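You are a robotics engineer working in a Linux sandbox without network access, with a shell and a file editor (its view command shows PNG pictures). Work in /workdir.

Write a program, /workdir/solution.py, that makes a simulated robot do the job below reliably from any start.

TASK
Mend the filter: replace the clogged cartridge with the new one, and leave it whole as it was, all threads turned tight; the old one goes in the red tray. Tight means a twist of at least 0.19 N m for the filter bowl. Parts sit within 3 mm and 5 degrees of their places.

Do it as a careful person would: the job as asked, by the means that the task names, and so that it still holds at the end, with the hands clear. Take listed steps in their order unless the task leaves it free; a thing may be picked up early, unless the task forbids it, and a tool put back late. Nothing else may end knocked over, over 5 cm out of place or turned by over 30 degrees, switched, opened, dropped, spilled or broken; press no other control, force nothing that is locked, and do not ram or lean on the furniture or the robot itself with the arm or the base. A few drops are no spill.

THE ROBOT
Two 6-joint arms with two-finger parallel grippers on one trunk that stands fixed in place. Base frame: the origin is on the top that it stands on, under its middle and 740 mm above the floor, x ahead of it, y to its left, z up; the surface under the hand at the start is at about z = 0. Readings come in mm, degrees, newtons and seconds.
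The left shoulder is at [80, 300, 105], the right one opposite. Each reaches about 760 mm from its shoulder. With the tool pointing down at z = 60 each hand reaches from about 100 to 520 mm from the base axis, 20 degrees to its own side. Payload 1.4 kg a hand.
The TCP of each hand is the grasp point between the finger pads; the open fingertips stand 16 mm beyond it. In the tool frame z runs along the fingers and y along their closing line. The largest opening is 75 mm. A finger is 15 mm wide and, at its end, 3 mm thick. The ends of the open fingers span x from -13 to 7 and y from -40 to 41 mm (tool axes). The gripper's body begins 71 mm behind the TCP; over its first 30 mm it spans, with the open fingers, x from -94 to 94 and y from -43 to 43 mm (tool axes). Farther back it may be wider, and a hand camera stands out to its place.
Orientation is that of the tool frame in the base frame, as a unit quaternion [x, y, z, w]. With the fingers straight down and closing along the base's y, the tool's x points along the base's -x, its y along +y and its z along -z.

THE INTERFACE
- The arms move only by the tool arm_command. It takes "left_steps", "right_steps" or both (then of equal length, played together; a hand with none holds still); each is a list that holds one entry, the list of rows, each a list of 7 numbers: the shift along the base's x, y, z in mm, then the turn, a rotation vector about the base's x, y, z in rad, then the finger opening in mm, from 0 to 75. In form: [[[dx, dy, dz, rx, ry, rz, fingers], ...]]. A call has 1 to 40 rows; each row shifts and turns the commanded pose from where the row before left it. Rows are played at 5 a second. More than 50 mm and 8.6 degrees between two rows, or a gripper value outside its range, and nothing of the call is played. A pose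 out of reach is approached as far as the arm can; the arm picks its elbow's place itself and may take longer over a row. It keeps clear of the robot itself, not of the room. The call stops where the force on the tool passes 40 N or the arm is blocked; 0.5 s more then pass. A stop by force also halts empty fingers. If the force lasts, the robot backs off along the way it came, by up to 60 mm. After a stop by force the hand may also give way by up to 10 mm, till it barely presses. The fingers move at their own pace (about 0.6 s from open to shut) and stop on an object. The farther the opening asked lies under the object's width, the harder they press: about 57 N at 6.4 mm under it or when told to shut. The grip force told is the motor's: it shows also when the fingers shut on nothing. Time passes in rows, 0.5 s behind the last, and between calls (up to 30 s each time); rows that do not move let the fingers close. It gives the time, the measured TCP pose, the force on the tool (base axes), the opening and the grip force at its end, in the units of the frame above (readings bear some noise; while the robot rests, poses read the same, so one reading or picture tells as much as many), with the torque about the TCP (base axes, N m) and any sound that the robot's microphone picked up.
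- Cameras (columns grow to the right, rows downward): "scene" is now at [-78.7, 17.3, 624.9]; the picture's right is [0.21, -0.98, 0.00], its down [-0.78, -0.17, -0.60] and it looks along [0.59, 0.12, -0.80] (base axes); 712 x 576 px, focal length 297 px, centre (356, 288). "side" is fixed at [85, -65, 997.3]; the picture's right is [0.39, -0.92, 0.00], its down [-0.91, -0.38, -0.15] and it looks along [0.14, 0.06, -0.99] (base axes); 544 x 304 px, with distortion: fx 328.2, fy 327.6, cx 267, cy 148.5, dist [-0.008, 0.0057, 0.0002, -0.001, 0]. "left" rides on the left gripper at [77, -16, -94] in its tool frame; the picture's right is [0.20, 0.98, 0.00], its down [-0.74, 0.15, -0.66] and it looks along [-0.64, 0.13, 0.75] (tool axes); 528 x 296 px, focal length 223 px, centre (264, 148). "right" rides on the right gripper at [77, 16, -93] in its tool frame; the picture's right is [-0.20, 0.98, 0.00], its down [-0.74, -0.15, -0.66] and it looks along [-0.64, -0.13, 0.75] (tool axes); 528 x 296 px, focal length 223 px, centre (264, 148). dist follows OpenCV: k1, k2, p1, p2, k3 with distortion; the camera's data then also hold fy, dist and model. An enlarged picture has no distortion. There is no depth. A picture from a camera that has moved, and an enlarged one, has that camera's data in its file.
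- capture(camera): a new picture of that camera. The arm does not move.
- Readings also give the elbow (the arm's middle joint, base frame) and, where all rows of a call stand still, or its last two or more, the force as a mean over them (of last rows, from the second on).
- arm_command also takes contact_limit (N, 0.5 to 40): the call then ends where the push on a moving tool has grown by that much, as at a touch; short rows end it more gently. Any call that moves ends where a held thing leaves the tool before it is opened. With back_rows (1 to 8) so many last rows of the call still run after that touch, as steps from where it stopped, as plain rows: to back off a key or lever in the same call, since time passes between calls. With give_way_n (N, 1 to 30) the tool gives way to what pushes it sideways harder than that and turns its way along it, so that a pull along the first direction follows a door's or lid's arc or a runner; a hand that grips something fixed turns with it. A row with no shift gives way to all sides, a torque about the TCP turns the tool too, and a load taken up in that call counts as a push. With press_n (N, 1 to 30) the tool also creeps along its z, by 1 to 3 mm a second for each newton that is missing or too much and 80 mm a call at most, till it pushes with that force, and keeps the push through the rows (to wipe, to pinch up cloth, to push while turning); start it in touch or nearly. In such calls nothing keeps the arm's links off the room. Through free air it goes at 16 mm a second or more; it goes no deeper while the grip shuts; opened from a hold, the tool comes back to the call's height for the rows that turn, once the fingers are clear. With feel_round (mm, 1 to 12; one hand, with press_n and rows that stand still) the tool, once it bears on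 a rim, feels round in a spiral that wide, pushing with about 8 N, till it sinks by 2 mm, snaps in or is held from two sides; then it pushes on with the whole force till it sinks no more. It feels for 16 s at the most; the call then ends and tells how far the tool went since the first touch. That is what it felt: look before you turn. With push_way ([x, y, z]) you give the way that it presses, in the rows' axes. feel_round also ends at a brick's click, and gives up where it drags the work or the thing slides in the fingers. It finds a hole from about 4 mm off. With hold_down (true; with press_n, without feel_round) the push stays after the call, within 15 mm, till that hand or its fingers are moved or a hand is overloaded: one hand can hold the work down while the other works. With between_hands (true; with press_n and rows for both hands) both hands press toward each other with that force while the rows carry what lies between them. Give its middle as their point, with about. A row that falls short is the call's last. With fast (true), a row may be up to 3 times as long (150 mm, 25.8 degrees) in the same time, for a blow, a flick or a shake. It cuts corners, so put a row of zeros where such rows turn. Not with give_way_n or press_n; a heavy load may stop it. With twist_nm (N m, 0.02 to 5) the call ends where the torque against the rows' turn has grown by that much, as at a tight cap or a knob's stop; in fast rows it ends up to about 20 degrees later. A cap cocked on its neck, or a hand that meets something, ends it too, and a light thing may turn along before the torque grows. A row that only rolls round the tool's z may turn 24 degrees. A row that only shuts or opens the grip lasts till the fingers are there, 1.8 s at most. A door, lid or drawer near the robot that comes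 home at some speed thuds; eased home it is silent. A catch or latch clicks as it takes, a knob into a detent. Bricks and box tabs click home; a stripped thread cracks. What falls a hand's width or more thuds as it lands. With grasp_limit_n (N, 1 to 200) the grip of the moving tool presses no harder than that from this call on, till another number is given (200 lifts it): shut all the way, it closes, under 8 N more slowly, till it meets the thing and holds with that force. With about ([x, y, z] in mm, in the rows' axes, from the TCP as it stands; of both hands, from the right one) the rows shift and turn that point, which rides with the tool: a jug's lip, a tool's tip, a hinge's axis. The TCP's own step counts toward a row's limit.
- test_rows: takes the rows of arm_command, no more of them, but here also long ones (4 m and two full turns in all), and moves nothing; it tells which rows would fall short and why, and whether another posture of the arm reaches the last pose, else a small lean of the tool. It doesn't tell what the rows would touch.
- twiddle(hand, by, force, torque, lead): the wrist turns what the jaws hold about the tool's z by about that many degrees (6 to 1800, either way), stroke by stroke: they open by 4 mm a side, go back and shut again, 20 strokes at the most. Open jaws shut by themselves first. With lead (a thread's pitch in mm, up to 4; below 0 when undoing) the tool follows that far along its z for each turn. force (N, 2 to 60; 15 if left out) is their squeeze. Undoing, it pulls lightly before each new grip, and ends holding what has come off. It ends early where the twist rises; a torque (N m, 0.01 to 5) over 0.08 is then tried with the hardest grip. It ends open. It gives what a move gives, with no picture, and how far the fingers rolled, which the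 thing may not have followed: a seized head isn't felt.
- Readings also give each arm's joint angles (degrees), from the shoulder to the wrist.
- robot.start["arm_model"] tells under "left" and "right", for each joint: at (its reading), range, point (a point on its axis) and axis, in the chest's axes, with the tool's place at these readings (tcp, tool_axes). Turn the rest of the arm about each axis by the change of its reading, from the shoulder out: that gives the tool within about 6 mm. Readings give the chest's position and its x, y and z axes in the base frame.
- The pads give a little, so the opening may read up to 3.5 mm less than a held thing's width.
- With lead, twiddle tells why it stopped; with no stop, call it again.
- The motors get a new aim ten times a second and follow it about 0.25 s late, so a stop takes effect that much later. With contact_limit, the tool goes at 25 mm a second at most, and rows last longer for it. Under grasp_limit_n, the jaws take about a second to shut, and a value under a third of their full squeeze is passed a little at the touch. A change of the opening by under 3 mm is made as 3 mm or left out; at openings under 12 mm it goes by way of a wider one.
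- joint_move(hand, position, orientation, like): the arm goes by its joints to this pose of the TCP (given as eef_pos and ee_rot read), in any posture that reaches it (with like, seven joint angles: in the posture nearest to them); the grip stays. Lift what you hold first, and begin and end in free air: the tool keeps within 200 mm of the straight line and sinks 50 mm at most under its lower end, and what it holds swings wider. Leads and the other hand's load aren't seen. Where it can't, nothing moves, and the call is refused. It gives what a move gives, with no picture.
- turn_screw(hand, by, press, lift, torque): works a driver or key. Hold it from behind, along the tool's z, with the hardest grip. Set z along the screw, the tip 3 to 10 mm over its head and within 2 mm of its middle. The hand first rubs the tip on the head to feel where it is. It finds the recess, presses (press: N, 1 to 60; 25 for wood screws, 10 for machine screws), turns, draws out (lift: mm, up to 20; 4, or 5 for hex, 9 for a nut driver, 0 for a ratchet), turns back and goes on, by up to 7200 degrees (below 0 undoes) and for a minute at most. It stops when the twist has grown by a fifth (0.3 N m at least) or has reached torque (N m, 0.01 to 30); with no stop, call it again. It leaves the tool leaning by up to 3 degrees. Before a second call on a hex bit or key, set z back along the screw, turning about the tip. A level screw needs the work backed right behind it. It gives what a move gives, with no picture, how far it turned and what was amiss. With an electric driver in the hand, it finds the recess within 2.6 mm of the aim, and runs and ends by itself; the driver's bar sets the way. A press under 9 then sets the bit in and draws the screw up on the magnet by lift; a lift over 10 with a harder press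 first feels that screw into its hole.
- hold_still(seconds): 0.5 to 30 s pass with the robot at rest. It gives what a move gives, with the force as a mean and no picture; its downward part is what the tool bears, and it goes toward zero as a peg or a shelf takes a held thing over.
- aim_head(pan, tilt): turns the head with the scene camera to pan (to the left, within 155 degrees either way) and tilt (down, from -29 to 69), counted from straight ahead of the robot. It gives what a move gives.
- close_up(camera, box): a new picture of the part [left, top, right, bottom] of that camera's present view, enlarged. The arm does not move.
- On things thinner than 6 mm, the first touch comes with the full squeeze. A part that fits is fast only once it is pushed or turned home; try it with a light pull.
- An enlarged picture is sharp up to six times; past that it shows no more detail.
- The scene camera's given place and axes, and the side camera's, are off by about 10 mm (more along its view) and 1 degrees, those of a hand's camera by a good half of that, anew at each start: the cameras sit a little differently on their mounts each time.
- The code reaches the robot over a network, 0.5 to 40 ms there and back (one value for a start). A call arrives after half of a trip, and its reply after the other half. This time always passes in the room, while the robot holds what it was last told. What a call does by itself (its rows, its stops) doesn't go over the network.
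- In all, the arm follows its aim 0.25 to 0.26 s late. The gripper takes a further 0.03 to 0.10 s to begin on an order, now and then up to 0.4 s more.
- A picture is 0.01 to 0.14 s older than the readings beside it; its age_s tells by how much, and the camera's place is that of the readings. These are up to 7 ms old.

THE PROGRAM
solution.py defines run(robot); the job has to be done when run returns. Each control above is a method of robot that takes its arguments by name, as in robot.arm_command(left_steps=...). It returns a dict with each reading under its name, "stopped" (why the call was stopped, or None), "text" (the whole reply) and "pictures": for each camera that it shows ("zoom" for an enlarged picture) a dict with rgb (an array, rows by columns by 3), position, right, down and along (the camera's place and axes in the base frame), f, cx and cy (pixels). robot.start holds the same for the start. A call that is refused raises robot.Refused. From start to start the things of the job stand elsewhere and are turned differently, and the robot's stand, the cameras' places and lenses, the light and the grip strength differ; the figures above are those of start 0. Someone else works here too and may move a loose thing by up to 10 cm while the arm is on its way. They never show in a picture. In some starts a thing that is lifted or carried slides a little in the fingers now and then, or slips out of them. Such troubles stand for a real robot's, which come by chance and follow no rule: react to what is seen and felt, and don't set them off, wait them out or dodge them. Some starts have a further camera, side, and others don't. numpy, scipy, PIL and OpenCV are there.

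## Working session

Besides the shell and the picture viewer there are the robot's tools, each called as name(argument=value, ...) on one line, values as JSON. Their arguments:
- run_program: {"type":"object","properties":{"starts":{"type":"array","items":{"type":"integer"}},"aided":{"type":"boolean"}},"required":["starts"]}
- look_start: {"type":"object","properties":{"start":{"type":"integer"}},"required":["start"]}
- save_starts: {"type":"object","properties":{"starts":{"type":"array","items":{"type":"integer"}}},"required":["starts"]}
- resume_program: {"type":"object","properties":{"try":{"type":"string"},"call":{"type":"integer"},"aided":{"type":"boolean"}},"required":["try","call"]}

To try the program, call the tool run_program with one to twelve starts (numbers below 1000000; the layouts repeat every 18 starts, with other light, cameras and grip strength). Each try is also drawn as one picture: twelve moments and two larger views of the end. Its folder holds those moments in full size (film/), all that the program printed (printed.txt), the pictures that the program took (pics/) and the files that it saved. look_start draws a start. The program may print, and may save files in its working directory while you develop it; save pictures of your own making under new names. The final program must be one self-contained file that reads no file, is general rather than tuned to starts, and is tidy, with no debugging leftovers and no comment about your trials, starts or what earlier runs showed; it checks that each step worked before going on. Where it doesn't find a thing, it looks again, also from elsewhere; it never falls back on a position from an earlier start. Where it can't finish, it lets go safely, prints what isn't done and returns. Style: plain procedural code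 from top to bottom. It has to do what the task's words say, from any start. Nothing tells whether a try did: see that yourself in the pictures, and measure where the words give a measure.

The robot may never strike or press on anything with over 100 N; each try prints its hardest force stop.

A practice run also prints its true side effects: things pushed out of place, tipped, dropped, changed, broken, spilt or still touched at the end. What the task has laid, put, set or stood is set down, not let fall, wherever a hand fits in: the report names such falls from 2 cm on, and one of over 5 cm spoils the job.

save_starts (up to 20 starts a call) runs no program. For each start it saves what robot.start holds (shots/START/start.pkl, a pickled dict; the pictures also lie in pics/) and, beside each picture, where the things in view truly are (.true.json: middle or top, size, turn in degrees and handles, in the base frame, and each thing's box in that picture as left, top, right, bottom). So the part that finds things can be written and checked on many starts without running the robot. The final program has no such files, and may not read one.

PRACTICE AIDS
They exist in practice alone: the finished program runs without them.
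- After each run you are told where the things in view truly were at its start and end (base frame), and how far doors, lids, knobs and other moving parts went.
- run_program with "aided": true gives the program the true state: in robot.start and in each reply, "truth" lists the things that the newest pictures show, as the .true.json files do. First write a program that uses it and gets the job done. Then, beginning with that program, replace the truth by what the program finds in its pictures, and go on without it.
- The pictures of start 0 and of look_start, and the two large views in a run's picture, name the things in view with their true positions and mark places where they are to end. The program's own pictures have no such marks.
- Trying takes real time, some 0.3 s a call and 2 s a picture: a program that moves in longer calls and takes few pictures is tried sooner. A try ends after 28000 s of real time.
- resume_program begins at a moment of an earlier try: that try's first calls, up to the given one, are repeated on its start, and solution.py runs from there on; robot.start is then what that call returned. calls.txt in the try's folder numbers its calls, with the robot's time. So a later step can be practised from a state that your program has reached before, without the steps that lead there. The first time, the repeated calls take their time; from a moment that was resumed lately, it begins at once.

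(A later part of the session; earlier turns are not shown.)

```bash
cd /workdir; wc -l src/*.py; cat src/5_find.py
```

```text
  253 src/1_geometry.py
   71 src/2_shapes.py
  173 src/3_fit.py
  219 src/4_motion.py
  258 src/5_find.py
  700 src/6_job.py
 1674 total


# ---------------------------------------------------------------- finding the filter and the tray

def blobs(picture, cue, level):
    _, _, stats, centres = cv2.connectedComponentsWithStats((cue_image(picture, cue, 1.0) > level).astype(np.uint8))
    return [centres[i] for i in np.argsort(-stats[:, 4]) if i and stats[i, 4] > 20]


def around(name, border):
    """Points that enclose a thing, for an enlarged picture."""
    points = carry(place(name), np.vstack([piece["points"] for piece in solids(name)]))
    return np.vstack([points + step for step in box(*[(-border, border)] * 3)])


def fit(picture, name, groups, holder, spread, pivot=None, hunt=24, enough=0.45):
    """Fit a thing to the picture, starting from the best of each group of poses in its holder's frame,
    and keep the best fit. Gives its share; if the thing isn't there, that is 0 and all stays as it was."""
    before, results = dict(S), []
    for poses in groups:
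        S.update(x=before["x"].copy(), P=before["P"].copy())
        scores = []
        for pose in poses:
            assume(name, pose, holder, spread, pivot)
            line = outline(picture, riders(name), 4)
            scores.append(-1 if line is None else best_shift(picture, line, hunt)[1])
        assume(name, poses[int(np.argmax(scores))], holder, spread, pivot)
        results.append((observe(picture, riders(name), hunt, enough), dict(S)))
    share, best = max(results, key=lambda result: result[0])
    S.clear()
    S.update(best if share >= enough else before)
    return share * (share >= enough)


def find_filter():
    picture = take_picture("scene")
    for pixel in blobs(picture, "blue", 0.12):
        point = on_plane(picture, pixel, 40)[0] * (1, 1, 0)
        if 120 < point[0] < 480 and abs(point[1]) < 300:
            poses = [frame(point, turn(UP, angle)) @ frame((44.5, 0, 0)) for angle in range(0, 360, 5)]
            assume("board", poses[0], None, np.zeros(6))
            assume("head", frame((-44.5, 0, 0)), "board", [0.6, 0.6, 0.01, 0.01, 0.01, 0.4])
            if fit(picture, "board", [poses], None, [10, 10, 0.01, 0.05, 0.05, 4], point, 8, 0.3):
                observe(take_picture("scene", around("board", 10)), riders("board"), enough=0.4)
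                return True
    return False


def find_tray(camera):
    picture = take_picture(camera)
    for pixel in blobs(picture, "red", 0.25):
        point = on_plane(picture, pixel, 30)[0]
        if 50 < point[0] < 550 and abs(point[1]) < 500:
            point[2] = min(ground(point), BOARD_TOP)
            poses = [inverse(place("board")) @ frame(point, turn(UP, angle)) for angle in range(0, 90, 10)]
            if fit(picture, "tray", [poses], "board", [10, 10, 0.01, 0.05, 0.05, 8], hunt=8):
                return True
    return False


def look(hand):
    """Set the arm's errors right by a picture of the filter and its board."""
    doubt("board", [0.1, 0.1, 0, 0, 0, 0.03])
    doubt("head", [0.15, 0.15, 0, 0, 0, 0.05])
    unsure = np.diag(S["P"])[SLOT[hand]][3:9].max() > 1
    hunt, enough = (60, 0.7) if unsure else (0, 0.55)
    return observe(take_picture(hand), ["head", "board"], hunt, enough) >= enough


def face_filter(hand, swing, back, height, lean):
    centre = place("head")[:3, 3]
    heading = bearing(hand, centre) + swing
    rest(other(hand))
    for more in range(0, 24, 3):
        pose = frame(centre + turn(UP, heading) @ (-back, 0, height), tool_axes(heading, lean + more))
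        if leeway(hand, joints_for(hand, pose)) > 2.5:
            travel(hand, pose)
            return True
    return False


def look_from(hand, *view):
    return face_filter(hand, *view) and look(hand)


def calibrate(hand):
    """Find how the camera sits from the look of the fingers, and the arm's errors from views of the filter."""
    views = ((0, 130, 170, 28), (45, 70, 190, 12), (-45, 70, 190, 12), (0, 70, 180, 10),
             (25, 130, 200, 22), (-25, 130, 200, 22), (0, 100, 220, 16))
    mounts = [[frame((0, y, z)) @ S[hand]["mount"] for y in range(-10, 11, 5)] for z in (0, -7, 7, -14, 14)]
    for view in views:
        if fit(take_picture(hand), hand + " camera", mounts, hand, MOUNT_ERRORS, None, 16, 0.6):
            break
        face_filter(hand, *view)
    else:
        raise Trouble("the fingers were not seen")
    seen = 0
    for view in views:
        seen += look_from(hand, *view)
        if seen == 4:
            return
    raise Trouble("the filter was not seen from the hand")


# ---------------------------------------------------------------- finding the parts

def upright(part):
    return place(part)[2, 2] > 0.7


def lying(part):
    return abs(place(part)[2, 2]) <= 0.7


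def spins(part, pose):
    """The bowl's ribs may stand at any angle."""
    return [pose @ frame(axes=turn(UP, angle)) for angle in (range(0, 45, 4) if part == "bowl" else (0,))]


def masked_cue(picture, part):
    """The part's cue, no lower than the board's. Other parts are blanked, and for the bowl the bluish head too."""
    image = cv2.morphologyEx(cue_image(picture, SHAPES[part][0]["cue"], 1.2), cv2.MORPH_OPEN, np.ones((3, 3)))
    wood = carry(in_view(picture, ["board"])[0], box(range(-110, 111, 20), range(-280, 281, 20), (BOARD_TOP,)))
    image = np.maximum(image, np.median(sample(image, project(picture, wood[:, None]))))
    names = [name for name in PARTS if name in S and name not in riders(part)] + ["head"] * (part == "bowl")
    mask = np.zeros(picture["rgb"].shape[:2], np.uint8)
    for name, pose in zip(names, in_view(picture, names)):
        for piece in solids(name):
            cv2.fillConvexPoly(mask, cv2.convexHull(project(picture, carry(pose, piece["points"])).astype(np.int32)), 1)
    return np.where(mask, np.float32("nan"), image)


def stand_out(picture, image, part, middles, axis):
    """How well the outline of a part with this axis would suit the image at each of these places."""
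    view = inverse(place(picture["camera"]))
    middles, axis = carry(view, middles), view[:3, :3] @ axis
    across = np.cross(axis, middles)
    across /= np.linalg.norm(across, axis=1, keepdims=True)
    basis = np.stack([across, np.cross(across, axis), -np.sign(middles @ axis)[:, None] * axis], axis=1)
    half = [(np.cos(a), np.sin(a), 1) for a in np.linspace(0, np.pi, 7)]
    half += [(1, 0, z) for z in np.linspace(-0.7, 0.7, 5)]
    rim, size = np.vstack([half, np.negative(half)]), np.array(SIZE[part])[[0, 0, 1]] * (1, 1, 0.5)
    inside, outside = (sample(image, project(picture, middles[:, None] + rim * (size + border) @ basis))
                       for border in (-3.5, 3.5))
    edges = np.nan_to_num((inside - outside) / (np.abs(inside - outside) + 0.04), nan=0.3)
    return (edges.mean(axis=1) + np.minimum(*np.split(edges, 2, axis=1)).mean(axis=1)) / 2


def bench_spots():
    spots = carry(place("board"), box(range(-330, 181, 5), range(-400, 401, 5), (0,)))
    spots = spots[(spots[:, 0] > 10) & (np.linalg.norm(spots[:, :2] - S["trunk"], axis=1) > 70)]
    return spots + ground(spots)[:, None] * UP


def likely_poses(picture, part):
    """For the best few places, the part's best standing, lying and leaning pose there, in the board's frame."""
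    (radius, height), spots, image = SIZE[part], bench_spots(), masked_cue(picture, part)
    kinds = [(0, [0]), (90, range(0, 180, 15)), (45, range(0, 360, 20))]
    ways = [turn(UP, angle) @ turn((0, 1, 0), tilt) for tilt, angles in kinds for angle in angles]
    kind = np.array([k for k, (_, angles) in enumerate(kinds) for _ in angles])
    lifts = [(way[2, 2] * height / 2 + np.hypot(*way[:2, 2]) * radius) * UP for way in ways]
    scores = np.array([stand_out(picture, image, part, spots + lift, way[:, 2]) for way, lift in zip(ways, lifts)])
    x, y, _ = carry(inverse(place("board")), spots).T
    scores *= np.where((x > 130) | (np.abs(y) > 300), 0.75, 1)  # the leaflet and the clothes lie there
    for _ in range(8):
        near = np.linalg.norm(spots - spots[scores.max(axis=0).argmax()], axis=1) < 45
        best = scores[:, near].max(axis=1)
        if best.max() < 0.22:
            return
        chosen = [np.where(kind == k, best, -9).argmax() for k in range(len(kinds))]
        middles = [frame(spots[near][scores[i, near].argmax()] + lifts[i], ways[i]) for i in chosen]
        yield [inverse(place("board")) @ middle @ frame(-height / 2 * UP) for middle in middles]
        scores[:, near] = -1


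def propped(part, pose):
    """A part that does not stand may have either end up on something, in the same line of the head camera."""
    middle, axis = carry(pose, SIZE[part][1] / 2 * UP), pose[:3, 2]
    sight = carry(inverse(place("board")), place("scene")[:3, 3]) - middle
    sight /= sight[2]
    poses = [pose] if 0.05 < abs(axis[2]) < 0.99 else []
    for slope in (0, 0.2, -0.2, 0.5, -0.5) if abs(axis[2]) < 0.6 else ():
        lift = BOARD_TOP + SIZE[part][0] + 28 * abs(slope) - middle[2]
        tilted = frame(middle + lift * sight, aligning(axis, axis + (slope - axis[2]) * sight))
        poses.append(tilted @ frame(-middle) @ pose)
    return poses


def look_at(camera, part, poses=None, enough=0.45):
    """Whether a loose part is about where it is thought to be, or at one of these poses on the board."""
    poses, size = poses or [inverse(place("board")) @ place(part)], np.array(SIZE[part])
    points = np.vstack([carry(place("board") @ pose, lathe((size[0] + 20, -20), size + 20)) for pose in poses])
    picture, middle = take_picture(camera, points), carry(poses[0], size[1] / 2 * UP)
    groups = [spins(part, pose) for pose in poses]
    share = fit(picture, part, groups, "board", [6, 6, 0.5, 0.7, 0.7, 6], middle, 36, enough)
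    groups = [spins(part, tilted) for pose in poses for tilted in propped(part, pose)]
    if groups and share < 0.85:
        return fit(picture, part, groups, "board", [6, 6, 3, 5, 5, 6], middle, 36, max(enough, share) + 0.05) or share
    return share


def tell_cap_side():
    """The cap has the same outline either way up; only an overturned one shows its hollow."""
    pose = inverse(place("board")) @ place("cap")
    right, wrong = sorted([pose, pose @ flipped("cap")], key=lambda pose: -pose[2, 2])
    if not (lying("cap") or look_at("scene", "cap", [wrong], 0.68)):
        look_at("scene", "cap", [right])


def look_on_head(camera, part, enough=0.4):
    """Whether a part stands on the filter's head, in its place or up to a centimetre over it."""
    groups = [spins(part, frame((SEAT[part] + rise) * UP)) for rise in (0, 4.5, 9)]
    points = carry(place("head") @ groups[0][0], lathe((SIZE[part][0] + 12, -10), np.add(SIZE[part], 20)))
    play = 1.5 if part == "bowl" else 0.6
    return fit(take_picture(camera, points), part, groups, "head", [play, play, 3, play, play, 4], None, 8, enough)


def look_in_hand(hand, part):
    """Find how the part sits in the fingers now: it may have slid or swung."""
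    if not holding(hand):
        raise Trouble("the %s slipped out of the fingers" % NAMES[part])
    grip, pivot, down = inverse(place(hand)) @ place(part), PINCH * UP, -place(hand)[2, :3] * (1, 0, 1)
    moved = [frame(pivot + slide * down, turn((0, 1, 0), swing)) @ frame(-pivot) @ grip
             for slide in (0, -4, 4, 8, 13) for swing in (0, -4, 4, -9, 9, -15, 15)]
    picture = take_picture(hand, around(part, 12))
    return fit(picture, part, [[grip], moved], hand, [2, 0.7, 2.5, 1, 3, 2], pivot, 12, 0.4)


def lose(part):
    assume(part, frame((-900, 0, 0)), "board", np.ones(6))


def find_part(camera, part, enough):
    rival = {"old": "new", "new": "old"}.get(part)
    if (rival is None or S[rival]["holder"] != "head") and look_on_head(camera, part, 0.55):
        return True
    picture, best = take_picture(camera, bench_spots() if camera == "scene" else None), 0
    for poses in likely_poses(picture, part):
        poses += [poses[1] @ frame(shift * UP) for shift in (-10, 10)]
        if part == "bowl" or len(riders(part)) > 1:
            poses += [pose @ flipped(part) for pose in poses]
        best = look_at(camera, part, poses, max(enough, best + 0.01)) or best
        if best > 0.7:
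            break
    return best


def search(name):
    """Look for the tray or a part with the head camera and from each hand; then again, asking less."""
    for enough, camera in itertools.product((0.6, 0.48), ("scene",) + HANDS):
        if camera == "scene":
            rest("left")
            rest("right")
        else:
            look_from(camera, 0, 120, 200, 4)
        if find_tray(camera) if name == "tray" else find_part(camera, name, enough):
            return
    raise Trouble("the %s was not found" % NAMES[name])
```

```bash
cd /workdir; cat src/6_job.py
```

```text
# ---------------------------------------------------------------- picking up and setting down

DEPTH = {"bowl": 21, "cap": 5, "old": 19, "new": 19}  # how far from its end a part is gripped
SQUEEZE = {"bowl": 30, "cap": 50, "old": 30, "new": 25}
SWINGS = (0, 20, -20, 40, -40, 60, -60, 80, -80)


def base_of(part):
    """The cap and the old cartridge move as one until they are pulled apart."""
    return S[part]["holder"] if S[part]["holder"] in PARTS else part


def symmetric(part):
    return part in ("old", "new") and riders(part) == [part]


def crosswise(grip):
    """Whether a part at this pose in the tool frame is held by its two ends."""
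    return abs(grip[1, 2]) > 0.7


def breadth(part, grip):
    return SIZE[part][1] if crosswise(grip) else 2 * SIZE[part][0]


def span(part, grip, play=26):
    return min(75, breadth(part, grip) + play)


def pinch_pose(point, heading, lean):
    axes = tool_axes(heading, lean)
    return frame(point - PINCH * axes[:, 2], axes)


def stance(part):
    """A frame at the middle of a part, with z upward and leaning as the part does. If it lies, x points to its foot."""
    pose, axes = place(part), np.eye(3)
    if lying(part):
        side = np.cross(pose[:3, 2], UP) / np.hypot(*pose[:2, 2])
        axes = np.column_stack([-pose[:3, 2], side, np.cross(side, pose[:3, 2])])
    elif abs(pose[2, 2]) < 0.99:
        axes = aligning(UP, pose[:3, 2] * np.sign(pose[2, 2]))
    return frame(carry(pose, SIZE[part][1] / 2 * UP), axes)


def ways_to_grip(hand, part):
    """Each way is a cost, the hand's pose in the part's stance and whether it is one for a tight spot.
    A standing part is taken by its upper end, a lying one rather by its foot with the camera over its top."""
    out, ways = SIZE[part][1] / 2 - DEPTH[part], []
    if not lying(part):
        heading = bearing(hand, place(part)[:3, 3])
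        for lean, swing, tight in itertools.product(range(10, 38, 3), SWINGS, (False, True)):
            ways.append((lean + 50 * tight, pinch_pose(out * UP, heading + swing, lean), tight))
        return ways
    ends = (1, 0) if len(riders(part)) > 1 else (1, 0, -1)
    for lean, tight in itertools.product(range(1, 38, 6), (False, True)):
        shallow = frame(-2.5 * tight * UP)
        for end, heading, roll in itertools.product(ends, (0, 180), (0, 12, -12, 24, -24)):
            awkward = end == 0 or end < 0 and not symmetric(part)
            cost = lean + abs(roll) + 50 * tight + 99 * awkward + 15 * ((end >= 0) == (heading > 0))
            pose = frame((end * out, 0, 0), turn((1, 0, 0), roll)) @ pinch_pose(np.zeros(3), heading, lean)
            ways.append((cost, pose @ shallow, tight))
        for heading in (90, -90) if symmetric(part) else ():
            ways.append((lean + 30 * tight + 90, pinch_pose(np.zeros(3), heading, lean) @ shallow, tight))
    return ways


def hover_height(part):
    return DEPTH[part] + 24


def failures(hand, pose):
    """How often a grip much like this one has come to nothing."""
    return sum((np.abs(pose - failed)[:3] < (0.3, 0.3, 0.3, 15)).all() for failed in S[hand]["failed"])


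def plan_grip(part, rise, hands, goal=None):
    """The hand, its pose in the part's stance and its opening: rather the first hand, and rather so that
    the part can be brought straight to the goal, which is a spot and a height over it."""
    without, base = PARTS if "head" in holders(part) else riders(base_of(part)), stance(part)
    ways = [(cost + 10 * rank + 60 * failures(hand, base @ way), hand, way, tight)
            for rank, hand in enumerate(hands) for cost, way, tight in ways_to_grip(hand, part)]
    for _, hand, way, tight in sorted(ways, key=lambda entry: entry[0]):
        pose = base @ way
        grip = inverse(pose) @ place(part)
        opening = span(part, grip, 14 if tight else 26)
        if (possible(hand, pose, max(rise, hover_height(part)) + 5, without, opening, -3 if tight else 8)
                and (goal is None or plan_release(hand, part, grip, *goal, 15) is not None)):
            return hand, way, opening
    if goal:
        return plan_grip(part, rise, hands)
    raise Trouble("the %s is out of reach" % NAMES[part])


def pick(part, rise, hands, goal=None):
    base = base_of(part)
    on_head = S[base]["holder"] == "head"
    for _ in range(3):
        hand, way, opening = plan_grip(part, rise, hands, goal)
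        planned = stance(part) @ way
        S[hand]["failed"].append(planned)
        rest(other(hand))
        set_fingers(hand, opening)
        travel(hand, above(planned, hover_height(part)))
        look(hand)
        if not (look_on_head(hand, base) if on_head else look_at(hand, base)):
            if not on_head:
                lose(base)
            raise Trouble("the %s is not where it was" % NAMES[base])
        pose = stance(part) @ way
        if np.linalg.norm((pose - planned)[:3, 3]) < 15 and np.linalg.norm(turn_between(pose, planned)) < 8:
            break
    reach(hand, above(pose, hover_height(part) - 8), 2.5)
    reach(hand, above(pose, 4), 2)
    reach(hand, pose)
    set_fingers(hand, 0, SQUEEZE[part])
    if abs(width(hand) - breadth(part, inverse(pose) @ place(part)) + 1) > 4:
        raise Trouble("the fingers missed the %s" % NAMES[part])
    take_in_hand(hand, base)
    S[hand]["failed"].pop()
    if part == "bowl" and on_head:
        glide(hand, above(pose, 18))
        if place(hand)[2, 3] < pose[2, 3] + 9:
            S["thread"] = "started"
            glide(hand, pose)
            let_go(part, "head", place(part))
            raise Trouble("the bowl still hangs on its thread")
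    glide(hand, above(pose, rise))
    return hand


def take_in_hand(hand, part):
    """The closing fingers have centred and squared the part. The held end of a cartridge counts as its top."""
    grip, half = inverse(place(hand)) @ place(part), SIZE[part][1] / 2 * UP
    if symmetric(part) and inverse(grip)[2, 3] < half[2]:
        grip = grip @ flipped(part)
    square = aligning(grip[:3, 2], grip[:3, 2] * ((0, 1, 0) if crosswise(grip) else (1, 0, 1))) @ grip[:3, :3]
    assume(part, frame(carry(grip, half) * (1, 0, 1), square) @ frame(-half), hand, [2, 1, 2, 1.5, 2, 1.5])


def resting(part, axes, spot):
    """The pose, standing or lying, nearest to these axes at which a part rests on this spot."""
    axis = axes[:, 2]
    axes = aligning(axis, axis * ((0, 0, 1) if abs(axis[2]) > 0.7 else (1, 1, 0))) @ axes
    low = (carry(inverse(place(part)), rims(riders(part))) @ axes[2]).min()
    return frame(spot - (*axes[:2, 2] * SIZE[part][1] / 2, low), axes)


def release_pose(part, grip, spot, heading):
    return resting(part, tool_axes(heading) @ grip[:3, :3], spot) @ inverse(grip)


def plan_release(hand, part, grip, spot, rise, spare=0):
    """A heading at which the hand can set the part down on this spot, or None."""
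    without = PARTS if spot[2] > 50 else riders(part)
    for swing in SWINGS:
        heading = bearing(hand, spot) + swing
        pose = above(release_pose(part, grip, spot, heading), 4)
        if possible(hand, pose, max(rise, hover_height(part)) + spare - 4, without, span(part, grip)):
            return heading
    return None


def grip_of(part):
    return inverse(place(S[part]["holder"])) @ place(part)


def hover_over(part, spot, rise):
    hand = S[part]["holder"]
    heading = plan_release(hand, part, grip_of(part), spot, rise)
    if heading is None:
        raise Trouble("the place for the %s is out of reach" % NAMES[part])
    rest(other(hand))
    travel(hand, above(release_pose(part, grip_of(part), spot, heading), rise))
    return heading


def let_go(part, holder, pose):
    hand = S[part]["holder"]
    set_fingers(hand, span(part, grip_of(part)))
    assume(part, inverse(place(holder)) @ pose, holder, [1.5, 1.5, 0.5, 0.5, 0.5, 2])
    glide(hand, above(true_pose(hand, S[hand]["goal"]), hover_height(part)))
    look(hand)


def set_down(part, holder, spot):
    """Set a held part down on a spot of the board or the tray."""
    hand = S[part]["holder"]
    heading = hover_over(part, carry(place(holder), spot), 30)
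    look(hand)
    if holder == "tray":
        if not fit(take_picture(hand), "tray", [[grip_of("tray")]], "board", [6, 6, 0.01, 0.05, 0.05, 4], enough=0.3):
            raise Trouble("the tray is not where it was")
    look_in_hand(hand, part)
    pose = release_pose(part, grip_of(part), carry(place(holder), spot), heading)
    reach(hand, above(pose, 9), 3)
    reach(hand, above(pose, 1), 2)
    for depth in range(0, 70, 6):
        press(hand, -3.5 * UP)
        if place(hand)[2, 3] > pose[2, 3] - depth - 4.5:
            break
        glide(hand, above(pose, -depth - 6))
    press(hand, -1 * UP)
    middle = carry(place(part), SIZE[part][1] / 2 * UP)
    let_go(part, "board", resting(part, place(part)[:3, :3], np.r_[middle[:2], ground(middle)]))
    if not look_at(hand, part):
        raise Trouble("the %s did not stay where it was set" % NAMES[part])


def park(part):
    """Set a held part down on a free spot of the board, not hidden behind another."""
    hand = S[part]["holder"]
    things = posts(hand)
    local = box(range(-100, 91, 15), range(-270, 271, 15), (BOARD_TOP,))
    spots = carry(place("board"), local)
    free = np.array([room(spot[None], things) for spot in spots]) - SIZE[part][0]
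    in_sight = np.array([room(np.linspace(spot, place("scene")[:3, 3], 30), things) for spot in spots]) > SIZE[part][0]
    out, way, apart = (np.linalg.norm((spots - point)[:, :2], axis=1)
                       for point in (S[hand]["points"][0], place(hand)[:3, 3], place(other(hand))[:3, 3]))
    free[(apart < 200) & holding(other(hand))] = 0
    order = np.argsort(0.05 * np.abs(out - 290) + 0.03 * way - np.minimum(free, 45) - 20 * in_sight)
    for spare, index in itertools.chain(itertools.product([15], order[:80]), itertools.product([0], order)):
        if free[index] > 8 and plan_release(hand, part, grip_of(part), spots[index], 30, spare) is not None:
            return set_down(part, "board", local[index])
    raise Trouble("there is no free spot for the %s" % NAMES[part])


# ---------------------------------------------------------------- both hands on one part

def ease(hand, pose):
    """How well the arm can take this pose and back away from it, clear of the things on the bench."""
    joints = joints_for(hand, pose)
    if margin(hand, joints) < 0:
        return -99
    clear = room(carry(pose, skin(hand, 75, load=False)), posts(hand)) - 15
    return min(20, clear, leeway(hand, joints), leeway(hand, joints_for(hand, pose @ frame(-70 * UP), joints)))


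def plan_meeting(hand, end):
    """Where the hand is to hold out a free end, and the other hand's pose on that end."""
    side, helper, plans = np.sign(S[hand]["points"][0, 1]), other(hand), []
    mine, turns = inverse(end) @ place(hand), range(0, 360, 30)
    its = [pinch_pose(np.zeros(3), angle, 10) for angle in turns]
    near = carry(mine, skin(hand, width(hand), load=False))
    far = skin(helper, 60, load=False)
    gaps = np.array([np.linalg.norm(near[:, None] - carry(pose, far), axis=2).min() for pose in its])
    gaps[gaps < 17] = 0
    for ahead, toward, slope in itertools.product((230, 270, 310), (90, 115, 140), (90, 60)):
        offer = frame((ahead, -30 * side, 215), turn(UP, -toward * side) @ turn((0, 1, 0), slope))
        takes = [ease(helper, offer @ pose) for pose in its]
        for k, angle in enumerate(turns):
            pose = offer @ frame(axes=turn(UP, angle)) @ mine
            merits = np.minimum(ease(hand, pose), np.minimum(np.roll(takes, -k), gaps))
            plans.append((merits.max() + 0.01 * slope, pose, its[merits.argmax()]))
    merit, pose, grip = max(plans, key=lambda plan: plan[0])
    if merit < 2:
        raise Trouble("the hands cannot meet")
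    return pose, grip


def meet(hand, part):
    """Hold out the part's far end and let the other hand grip it."""
    base, helper = base_of(part), other(hand)
    look_in_hand(hand, base)
    top_free = part == "cap" and base == "old" or (inverse(place(part)) @ place(hand))[2, 3] < SIZE[part][1] / 2
    end = (np.eye(4) if top_free else flipped(part)) @ frame((SIZE[part][1] - DEPTH[part]) * UP)
    mine, its = plan_meeting(hand, place(part) @ end)
    rest(helper)
    travel(hand, mine)
    reach(hand, mine, 2)
    look_in_hand(hand, base)
    set_fingers(helper, 75)
    travel(helper, place(part) @ end @ its @ frame(-70 * UP))
    for back, hunt in ((70, 40), (36, 16)):
        reach(helper, place(part) @ end @ its @ frame(-back * UP), 2.5)
        observe(take_picture(helper, around(base, hunt)), riders(base), hunt, 0.45)
    reach(helper, place(part) @ end @ its @ frame(-6 * UP), 2)
    reach(helper, place(part) @ end @ its)
    set_fingers(helper, 0, 50)
    if abs(width(helper) - 2 * SIZE[part][0] + 1) > 4:
        raise Trouble("the other hand missed the %s" % NAMES[part])


def back_off(hand, distance):
    glide(hand, true_pose(hand, S[hand]["goal"]) @ frame(-distance * UP))


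def pull_apart(hand, part):
    """The hand holds the cap or the old cartridge; the other hand takes this part off it."""
    helper, kept = other(hand), "cap" if part == "old" else "old"
    meet(hand, part)
    set_fingers(hand, 0, 50)
    axis = place("old")[:3, 2] * (1 if part == "cap" else -1)
    poses = {name: inverse(place(who)) @ place(name) for name, who in ((kept, hand), (part, helper))}
    gap = (place(helper) - place(hand))[:3, 3] @ axis
    for force in range(4, 35, 3):
        must(drive({who: [S[who]["goal"] + S[who]["lead"] + yielding(who, way * force * axis)]
                    for who, way in ((helper, 1), (hand, -1))}, 0.2))
        if (place(helper) - place(hand))[:3, 3] @ axis > gap + 16:
            break
    else:
        raise Trouble("the cap does not come off")
    for name, who in ((kept, hand), (part, helper)):
        assume(name, poses[name], who, [2, 1, 2, 2, 2, 2])
    for who in HANDS:
        back_off(who, 45)


def stand_up(part):
    """Pass a lying or overturned part to the other hand, which stands it on the board.
    If it can only be taken by both ends, it is first laid down in a better place."""
    for _ in range(3):
        if upright(part):
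            return
        hand = pick(part, 50, HANDS)
        if not crosswise(grip_of(part)):
            meet(hand, part)
            set_fingers(hand, 75)
            take_in_hand(other(hand), part)
            back_off(hand, 55)
        park(part)
    if not upright(part):
        raise Trouble("the %s could not be stood up" % NAMES[part])


# ---------------------------------------------------------------- the bowl's thread

STROKE = 70  # the hand turns from this far on one side to as far on the other
SINK = 1.2  # how far the bowl goes along its thread in a stroke
PULL = 9  # how far the hand is told to rise while it unscrews; the soft arm makes a light pull of it
TIGHT = 0.4  # N m as read at the wrist, friction included


def turning_pose(hand, height, swing):
    centre = place("head")[:3, 3]
    return frame(centre + height * UP, tool_axes(bearing(hand, centre) + swing))


def swing_to(hand, height, swing, pace, **options):
    """Turn the upright hand about the filter's axis."""
    now = true_pose(hand, S[hand]["goal"])
    start = np.array([now[2, 3], turn_between(now, turning_pose(hand, height, 0))[2]])
    path = [S[hand]["goal"]]
    for between in np.linspace(start, (height, swing), int(abs(swing - start[1]) / 10) + 2)[1:]:
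        path.append(joints_for(hand, turning_pose(hand, *between), path[-1]))
    S[hand]["goal"] = path[-1]
    return drive({hand: np.array(path[1:]) + S[hand]["lead"]}, pace, **options)


def over_bowl(hand, height):
    """The most upright pose that the hand can take at this height over the filter."""
    centre = place("head")[:3, 3]
    poses = [pinch_pose(centre + height * UP, bearing(hand, centre), lean) for lean in range(45)]
    return next((pose for pose in poses if margin(hand, joints_for(hand, pose)) > 2), poses[-1])


def straddle():
    """Bring the better placed hand's open fingers down round the bowl. Gives the hand and its height."""
    _, hand, height = max((min(6, *(margin(hand, joints_for(hand, turning_pose(hand, height + 10, swing)))
                                    for swing in (-STROKE, 0, STROKE))) + 0.1 * height, hand, height)
                          for hand in HANDS for height in (90, 93, 96))
    rest(other(hand))
    set_fingers(hand, 75)
    travel(hand, over_bowl(hand, 175))
    if not (look(hand) and look_on_head(hand, "bowl")):
        raise Trouble("the bowl was not seen on the filter")
    reach(hand, over_bowl(hand, 158), 2)
    reach(hand, over_bowl(hand, 125), 2)
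    reach(hand, turning_pose(hand, height + 5, 0), 2)
    look(hand)
    return hand, height


def grip_bowl(hand, height, swing):
    must(swing_to(hand, height, swing, 1.25))
    reach(hand, turning_pose(hand, height, swing), 1.8)
    set_fingers(hand, 0, 35)
    if abs(width(hand) - 55) > 4:
        raise Trouble("the fingers missed the bowl")


def leave_bowl(hand, height):
    set_fingers(hand, 75)
    must(swing_to(hand, height + 5, 0, 1.25))
    glide(hand, over_bowl(hand, 125))
    glide(hand, over_bowl(hand, 175))
    look(hand)


def unscrew():
    """Turn the bowl back, pulling lightly, till it rises from its thread."""
    hand, height = straddle()
    for stroke in range(16):
        grip_bowl(hand, height, -STROKE)
        low = place(hand)[2, 3]
        must(swing_to(hand, low + PULL, -STROKE, 0.5))
        blocked = swing_to(hand, low + PULL, STROKE, 1.0 if stroke else 0.5, twist_nm=0.65)
        if blocked or place(hand)[2, 3] > low + SINK + 1.5:
            pose = true_pose(hand, S[hand]["goal"])
            glide(hand, above(pose, low + PULL + 4 - pose[2, 3]))
            free = place(hand)[2, 3] > low + 6
            glide(hand, above(pose, low - pose[2, 3]))
            if free:
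                S["thread"] = "free"
                assume("bowl", frame(THREAD_START * UP), "head", [0.5, 0.5, 1, 0.5, 0.5, 2])
                return leave_bowl(hand, height)
        set_fingers(hand, 75)
    raise Trouble("the bowl does not come loose")


def twist(hand):
    return S["reply"][hand + "_wrist_torque"][2]


def tighten_on(hand, height):
    """Finish a stroke in small steps. Gives whether the bowl became tight."""
    swing = turn_between(place(hand), turning_pose(hand, height, 0))[2]
    while swing > -STROKE - 2:
        swing -= 3 if twist(hand) > 0.15 else 8
        must(swing_to(hand, height, swing, 0.5))
        if twist(hand) > TIGHT:
            take_reply(S["robot"].hold_still(seconds=0.5))
            if twist(hand) > TIGHT - 0.05:
                return True
    return False


def screw_down():
    """Gives whether the bowl went down its thread and became tight."""
    hand, height = straddle()
    S["thread"] = "started"
    for stroke in range(16):
        level = height + max(SINK, 5 - SINK * stroke)
        grip_bowl(hand, level, STROKE)
        if swing_to(hand, level - SINK, -STROKE, 0.8, twist_nm=0.17) and tighten_on(hand, level - SINK):
            leave_bowl(hand, height)
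            if not (look_on_head(hand, "bowl") and seated("bowl")):
                rest(hand)
                if not (look_on_head("scene", "bowl") and seated("bowl")):
                    return False
            S["thread"] = "tight"
            return True
        set_fingers(hand, 75)
    leave_bowl(hand, height)
    return False


# ---------------------------------------------------------------- fitting the parts

CLEAR = {"new": 20, "cap": 17, "bowl": 72}  # how far over its place a part is still free
PUSHES = {"new": (3, 7, 12), "cap": (3, 7, 12, 17, 22, 27), "bowl": (3, 5)}
AIM = (-0.5, -0.7)  # how far ahead and to the left of the filter's axis a part in its place appears to be
MISSES = ((0, 0), (0, 0), (-1.6, 0), (0.8, -1.4), (0.8, 1.4), (-1.2, -2), (-1.2, 2), (2.3, 0))


def seated(part, height=None):
    if S[part]["holder"] != "head":
        return False
    pose, slack = grip_of(part), 2.8 if part == "new" else 4.5
    miss = np.linalg.norm(pose[:3, 3] - (height or SEAT[part]) * UP)
    return miss < slack and pose[2, 2] > np.cos(np.radians(1.6 * slack))


def dipped(pose, ahead, height, tilt):
    """The hand's pose with the cap moved ahead and up from its place and its near rim dipped."""
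    foot, across = (pose @ grip_of("cap"))[:3, 3], pose[:3, 1]
    return frame(foot + ahead * np.cross(across, UP) + height * UP, turn(across, -tilt)) @ frame(-foot) @ pose


def hook_on(hand, pose):
    """The cap has hardly any play. Its dipped rim is drawn against the cartridge without pressing down, which
    centres the cartridge in it; then it is levelled. Gives whether it went over the cartridge."""
    reach(hand, dipped(pose, -3.5, CLEAR["cap"] + 2, 21), 1)
    for ahead, height, tilt in ((-3.5, 7.5, 21), (4, 7.5, 21), (3.5, 3.5, 0)):
        glide(hand, dipped(pose, ahead, height, tilt), 0.25)
    reach(hand, above(pose, place(hand)[2, 3] - pose[2, 3] - 0.5), 1.5)
    glide(hand, pose, 0.2)
    miss = (place(hand) - pose)[:3, 3]
    return miss[2] < 6.2 and np.hypot(*miss[:2]) < 4.5


def lower_in(hand, part, pose):
    """Lower a held part straight toward its place. Gives whether nothing was in the way."""
    reach(hand, above(pose, CLEAR[part]), 1)
    for height in np.arange(CLEAR[part], 0, -16)[1:]:
        glide(hand, above(pose, height), 0.3)
        if place(hand)[2, 3] > pose[2, 3] + height + 6:
            return False
    glide(hand, pose, 0.2)
    return True


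def press_home(hand, part, pose):
    for force in PUSHES[part]:
        press(hand, -force * UP)
        if place(hand)[2, 3] < pose[2, 3] - 8 - 0.4 * force:
            glide(hand, above(pose, CLEAR[part]))
            raise Trouble("the %s gave way under the push" % NAMES[part])
    press(hand, -2 * UP)
    return place(hand)[2, 3] < pose[2, 3] + 4


def fit_part(part, height):
    stand_up(part)
    spot, rise = carry(place("head"), height * UP), CLEAR[part] + 8
    hand = pick(part, rise if S[part]["holder"] == "head" else 30, by_distance("tray")[::-1], (spot, rise))
    look_in_hand(hand, part)
    heading = hover_over(part, spot, rise)
    for miss in MISSES:
        look(hand)
        look_in_hand(hand, part)
        spot = carry(place("head"), height * UP) + turn(UP, heading) @ (*np.add(AIM, miss), 0)
        pose = release_pose(part, grip_of(part), spot, heading)
        if (hook_on(hand, pose) if part == "cap" else lower_in(hand, part, pose)) and press_home(hand, part, pose):
            axes = place(part)[:3, :3]
            let_go(part, "head", frame(carry(place("head"), height * UP), aligning(axes[:, 2], UP) @ axes))
            if look_on_head(hand, part) and seated(part, height):
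                return
            raise Trouble("the %s does not sit in its place" % NAMES[part])
        glide(hand, above(pose, rise))
    raise Trouble("the %s does not go in" % NAMES[part])


def by_distance(name):
    return sorted(HANDS, key=lambda hand: np.linalg.norm(S[hand]["points"][0] - place(name)[:3, 3]))


# ---------------------------------------------------------------- the job

def cap_on_old():
    assume("cap", frame((SEAT["cap"] - SEAT["old"]) * UP), "old", [0.2, 0.2, 0.2, 0.3, 0.3, 0.01])


def survey():
    """Find the filter, the arms' errors, the tray and the new cartridge."""
    forget()
    for pan in (0, 25, -25):
        if find_filter():
            break
        S["robot"].aim_head(pan=pan, tilt=55)
        S["views"]["scene"] = take_picture("scene")
        forget()
    else:
        raise Trouble("the filter was not found")
    for part in ("bowl", "old"):
        assume(part, frame(SEAT[part] * UP), "head", [0.3, 0.3, 0.3, 0.3, 0.3, 2])
    cap_on_old()
    for hand in HANDS:
        rest(hand)
    for hand in HANDS:
        calibrate(hand)
    search("tray")
    search("new")


def withdraw(hand):
    """Take the hand straight away from where it worked, as far as its joints allow."""
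    S[hand].update(goal=S[hand]["joints"], lead=np.zeros(6))
    pose = place(hand)
    way = UP if pose[2, 2] < -0.75 else -pose[:3, 2]
    for distance in range(int(np.clip(220 - pose[2, 3], 0, 80)) if way is UP else 60, 5, -10):
        if leeway(hand, joints_for(hand, frame(distance * way) @ pose, S[hand]["joints"])) > 2.5:
            return glide(hand, frame(distance * way) @ pose)


def empty_hands():
    for hand in sorted(HANDS, key=lambda hand: len(held_by(hand))):
        if not (held_by(hand) and holding(hand)):
            for part in held_by(hand):
                lose(base_of(part))
            if S[hand]["opening"] == 0:
                set_fingers(hand, 75)
        withdraw(hand)
    for part in PARTS:
        if part in S and S[part]["holder"] in HANDS:
            park(part)


def take_stock():
    """Put down what is held, get out of the way and see where everything is."""
    empty_hands()
    for hand in HANDS:
        rest(hand)
    if observe(take_picture("scene", around("board", 10)), riders("board"), enough=0.4) < 0.4 and not find_filter():
        raise Trouble("the filter was not found")
    search("tray")
    covered = S["thread"] != "free"
    for part in PARTS:
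        holder = S[part]["holder"]
        if holder in PARTS or holder == "head" and covered:
            continue
        if not (look_on_head("scene", part) if holder == "head" else look_at("scene", part)):
            lose(part)
            search(part)
        if part in OVERTURNED and S[part]["holder"] == "board":
            tell_side(part)
        if S[part]["holder"] == "head":
            covered, hand = True, by_distance("tray")[1]
            look_from(hand, 0, 30, 185, 15)
            look_on_head(hand, part)
            rest(hand)


def remove_bowl():
    if S["thread"] != "free":
        unscrew()
    if S["bowl"]["holder"] == "head":
        hand = pick("bowl", CLEAR["bowl"] + 8, by_distance("tray")[::-1])
        look_in_hand(hand, "bowl")
        park("bowl")


def remove_cap():
    """The old cartridge may come out with the cap; then both hands pull them apart."""
    first, second = ("cap", "old") if upright("old") else ("old", "cap")
    in_filter = S["old"]["holder"] == "head"
    hand = pick(first, 45, by_distance("tray")[::-1 if first == "cap" else 1])
    assume("cap", inverse(place(hand)) @ place("cap"), hand, [2, 1, 2, 1.5, 2, 1.5])
    if not (in_filter and look_on_head(hand, "old", 0.6)):
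        cap_on_old()
        pull_apart(hand, second)
    for hand in HANDS:
        if S["old"]["holder"] == hand:
            discard_old()
        if S["cap"]["holder"] == hand:
            park("cap")


def discarded():
    return S["old"]["holder"] == "board" and in_tray(carry(place("old"), SIZE["old"][1] / 2 * UP))


def discard_old():
    if S["old"]["holder"] not in HANDS:
        pick("old", 45, by_distance("tray"), (carry(place("tray"), TRAY_FLOOR * UP), 45))
    set_down("old", "tray", TRAY_FLOOR * UP)


def mend():
    """Do what is still to be done."""
    if not (seated("new") and seated("cap")):
        remove_bowl()
    if S["cap"]["holder"] == "old":
        remove_cap()
    if not discarded():
        discard_old()
    for part in ("new", "cap"):
        if not seated(part):
            fit_part(part, SEAT[part])
    if S["thread"] == "free" and not seated("bowl", THREAD_START):
        fit_part("bowl", THREAD_START)
    if S["thread"] != "tight" and not screw_down():
        remove_bowl()
        raise Trouble("the bowl did not take its thread")


def not_done():
    if "new" not in S:
        return ["the whole job"]
    checks = {"the old cartridge in the tray": discarded(), "the new cartridge in its place": seated("new"),
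              "the cap on it": seated("cap"), "the bowl screwed tight": S["thread"] == "tight"}
    return [words for words, done in checks.items() if not done]


def give_up():
    """Set down what is held; failing that, lower it till it touches. Then open and back away."""
    try:
        empty_hands()
        for hand in HANDS:
            rest(hand)
    except (Trouble, S["robot"].Refused):
        for hand in filter(holding, HANDS):
            rows = [[0, 0, -8, 0, 0, 0, 0]] * 30
            take_reply(S["robot"].arm_command(**{hand + "_steps": [rows]}, contact_limit=8))
            set_fingers(hand, 75)
            S["robot"].arm_command(**{hand + "_steps": [[[0, 0, 15, 0, 0, 0, 75]] * 4]})
    print("Not done: " + ", ".join(not_done() or ["the last check"]))


def work():
    for _ in range(ATTEMPTS):
        try:
            if "new" in S:
                take_stock()
            else:
                survey()
            if not not_done():
                print("The filter is mended.")
                return
            mend()
        except (Trouble, S["robot"].Refused) as trouble:
            print(trouble)
    give_up()


def run(robot):
    begin(robot)
    work()
```

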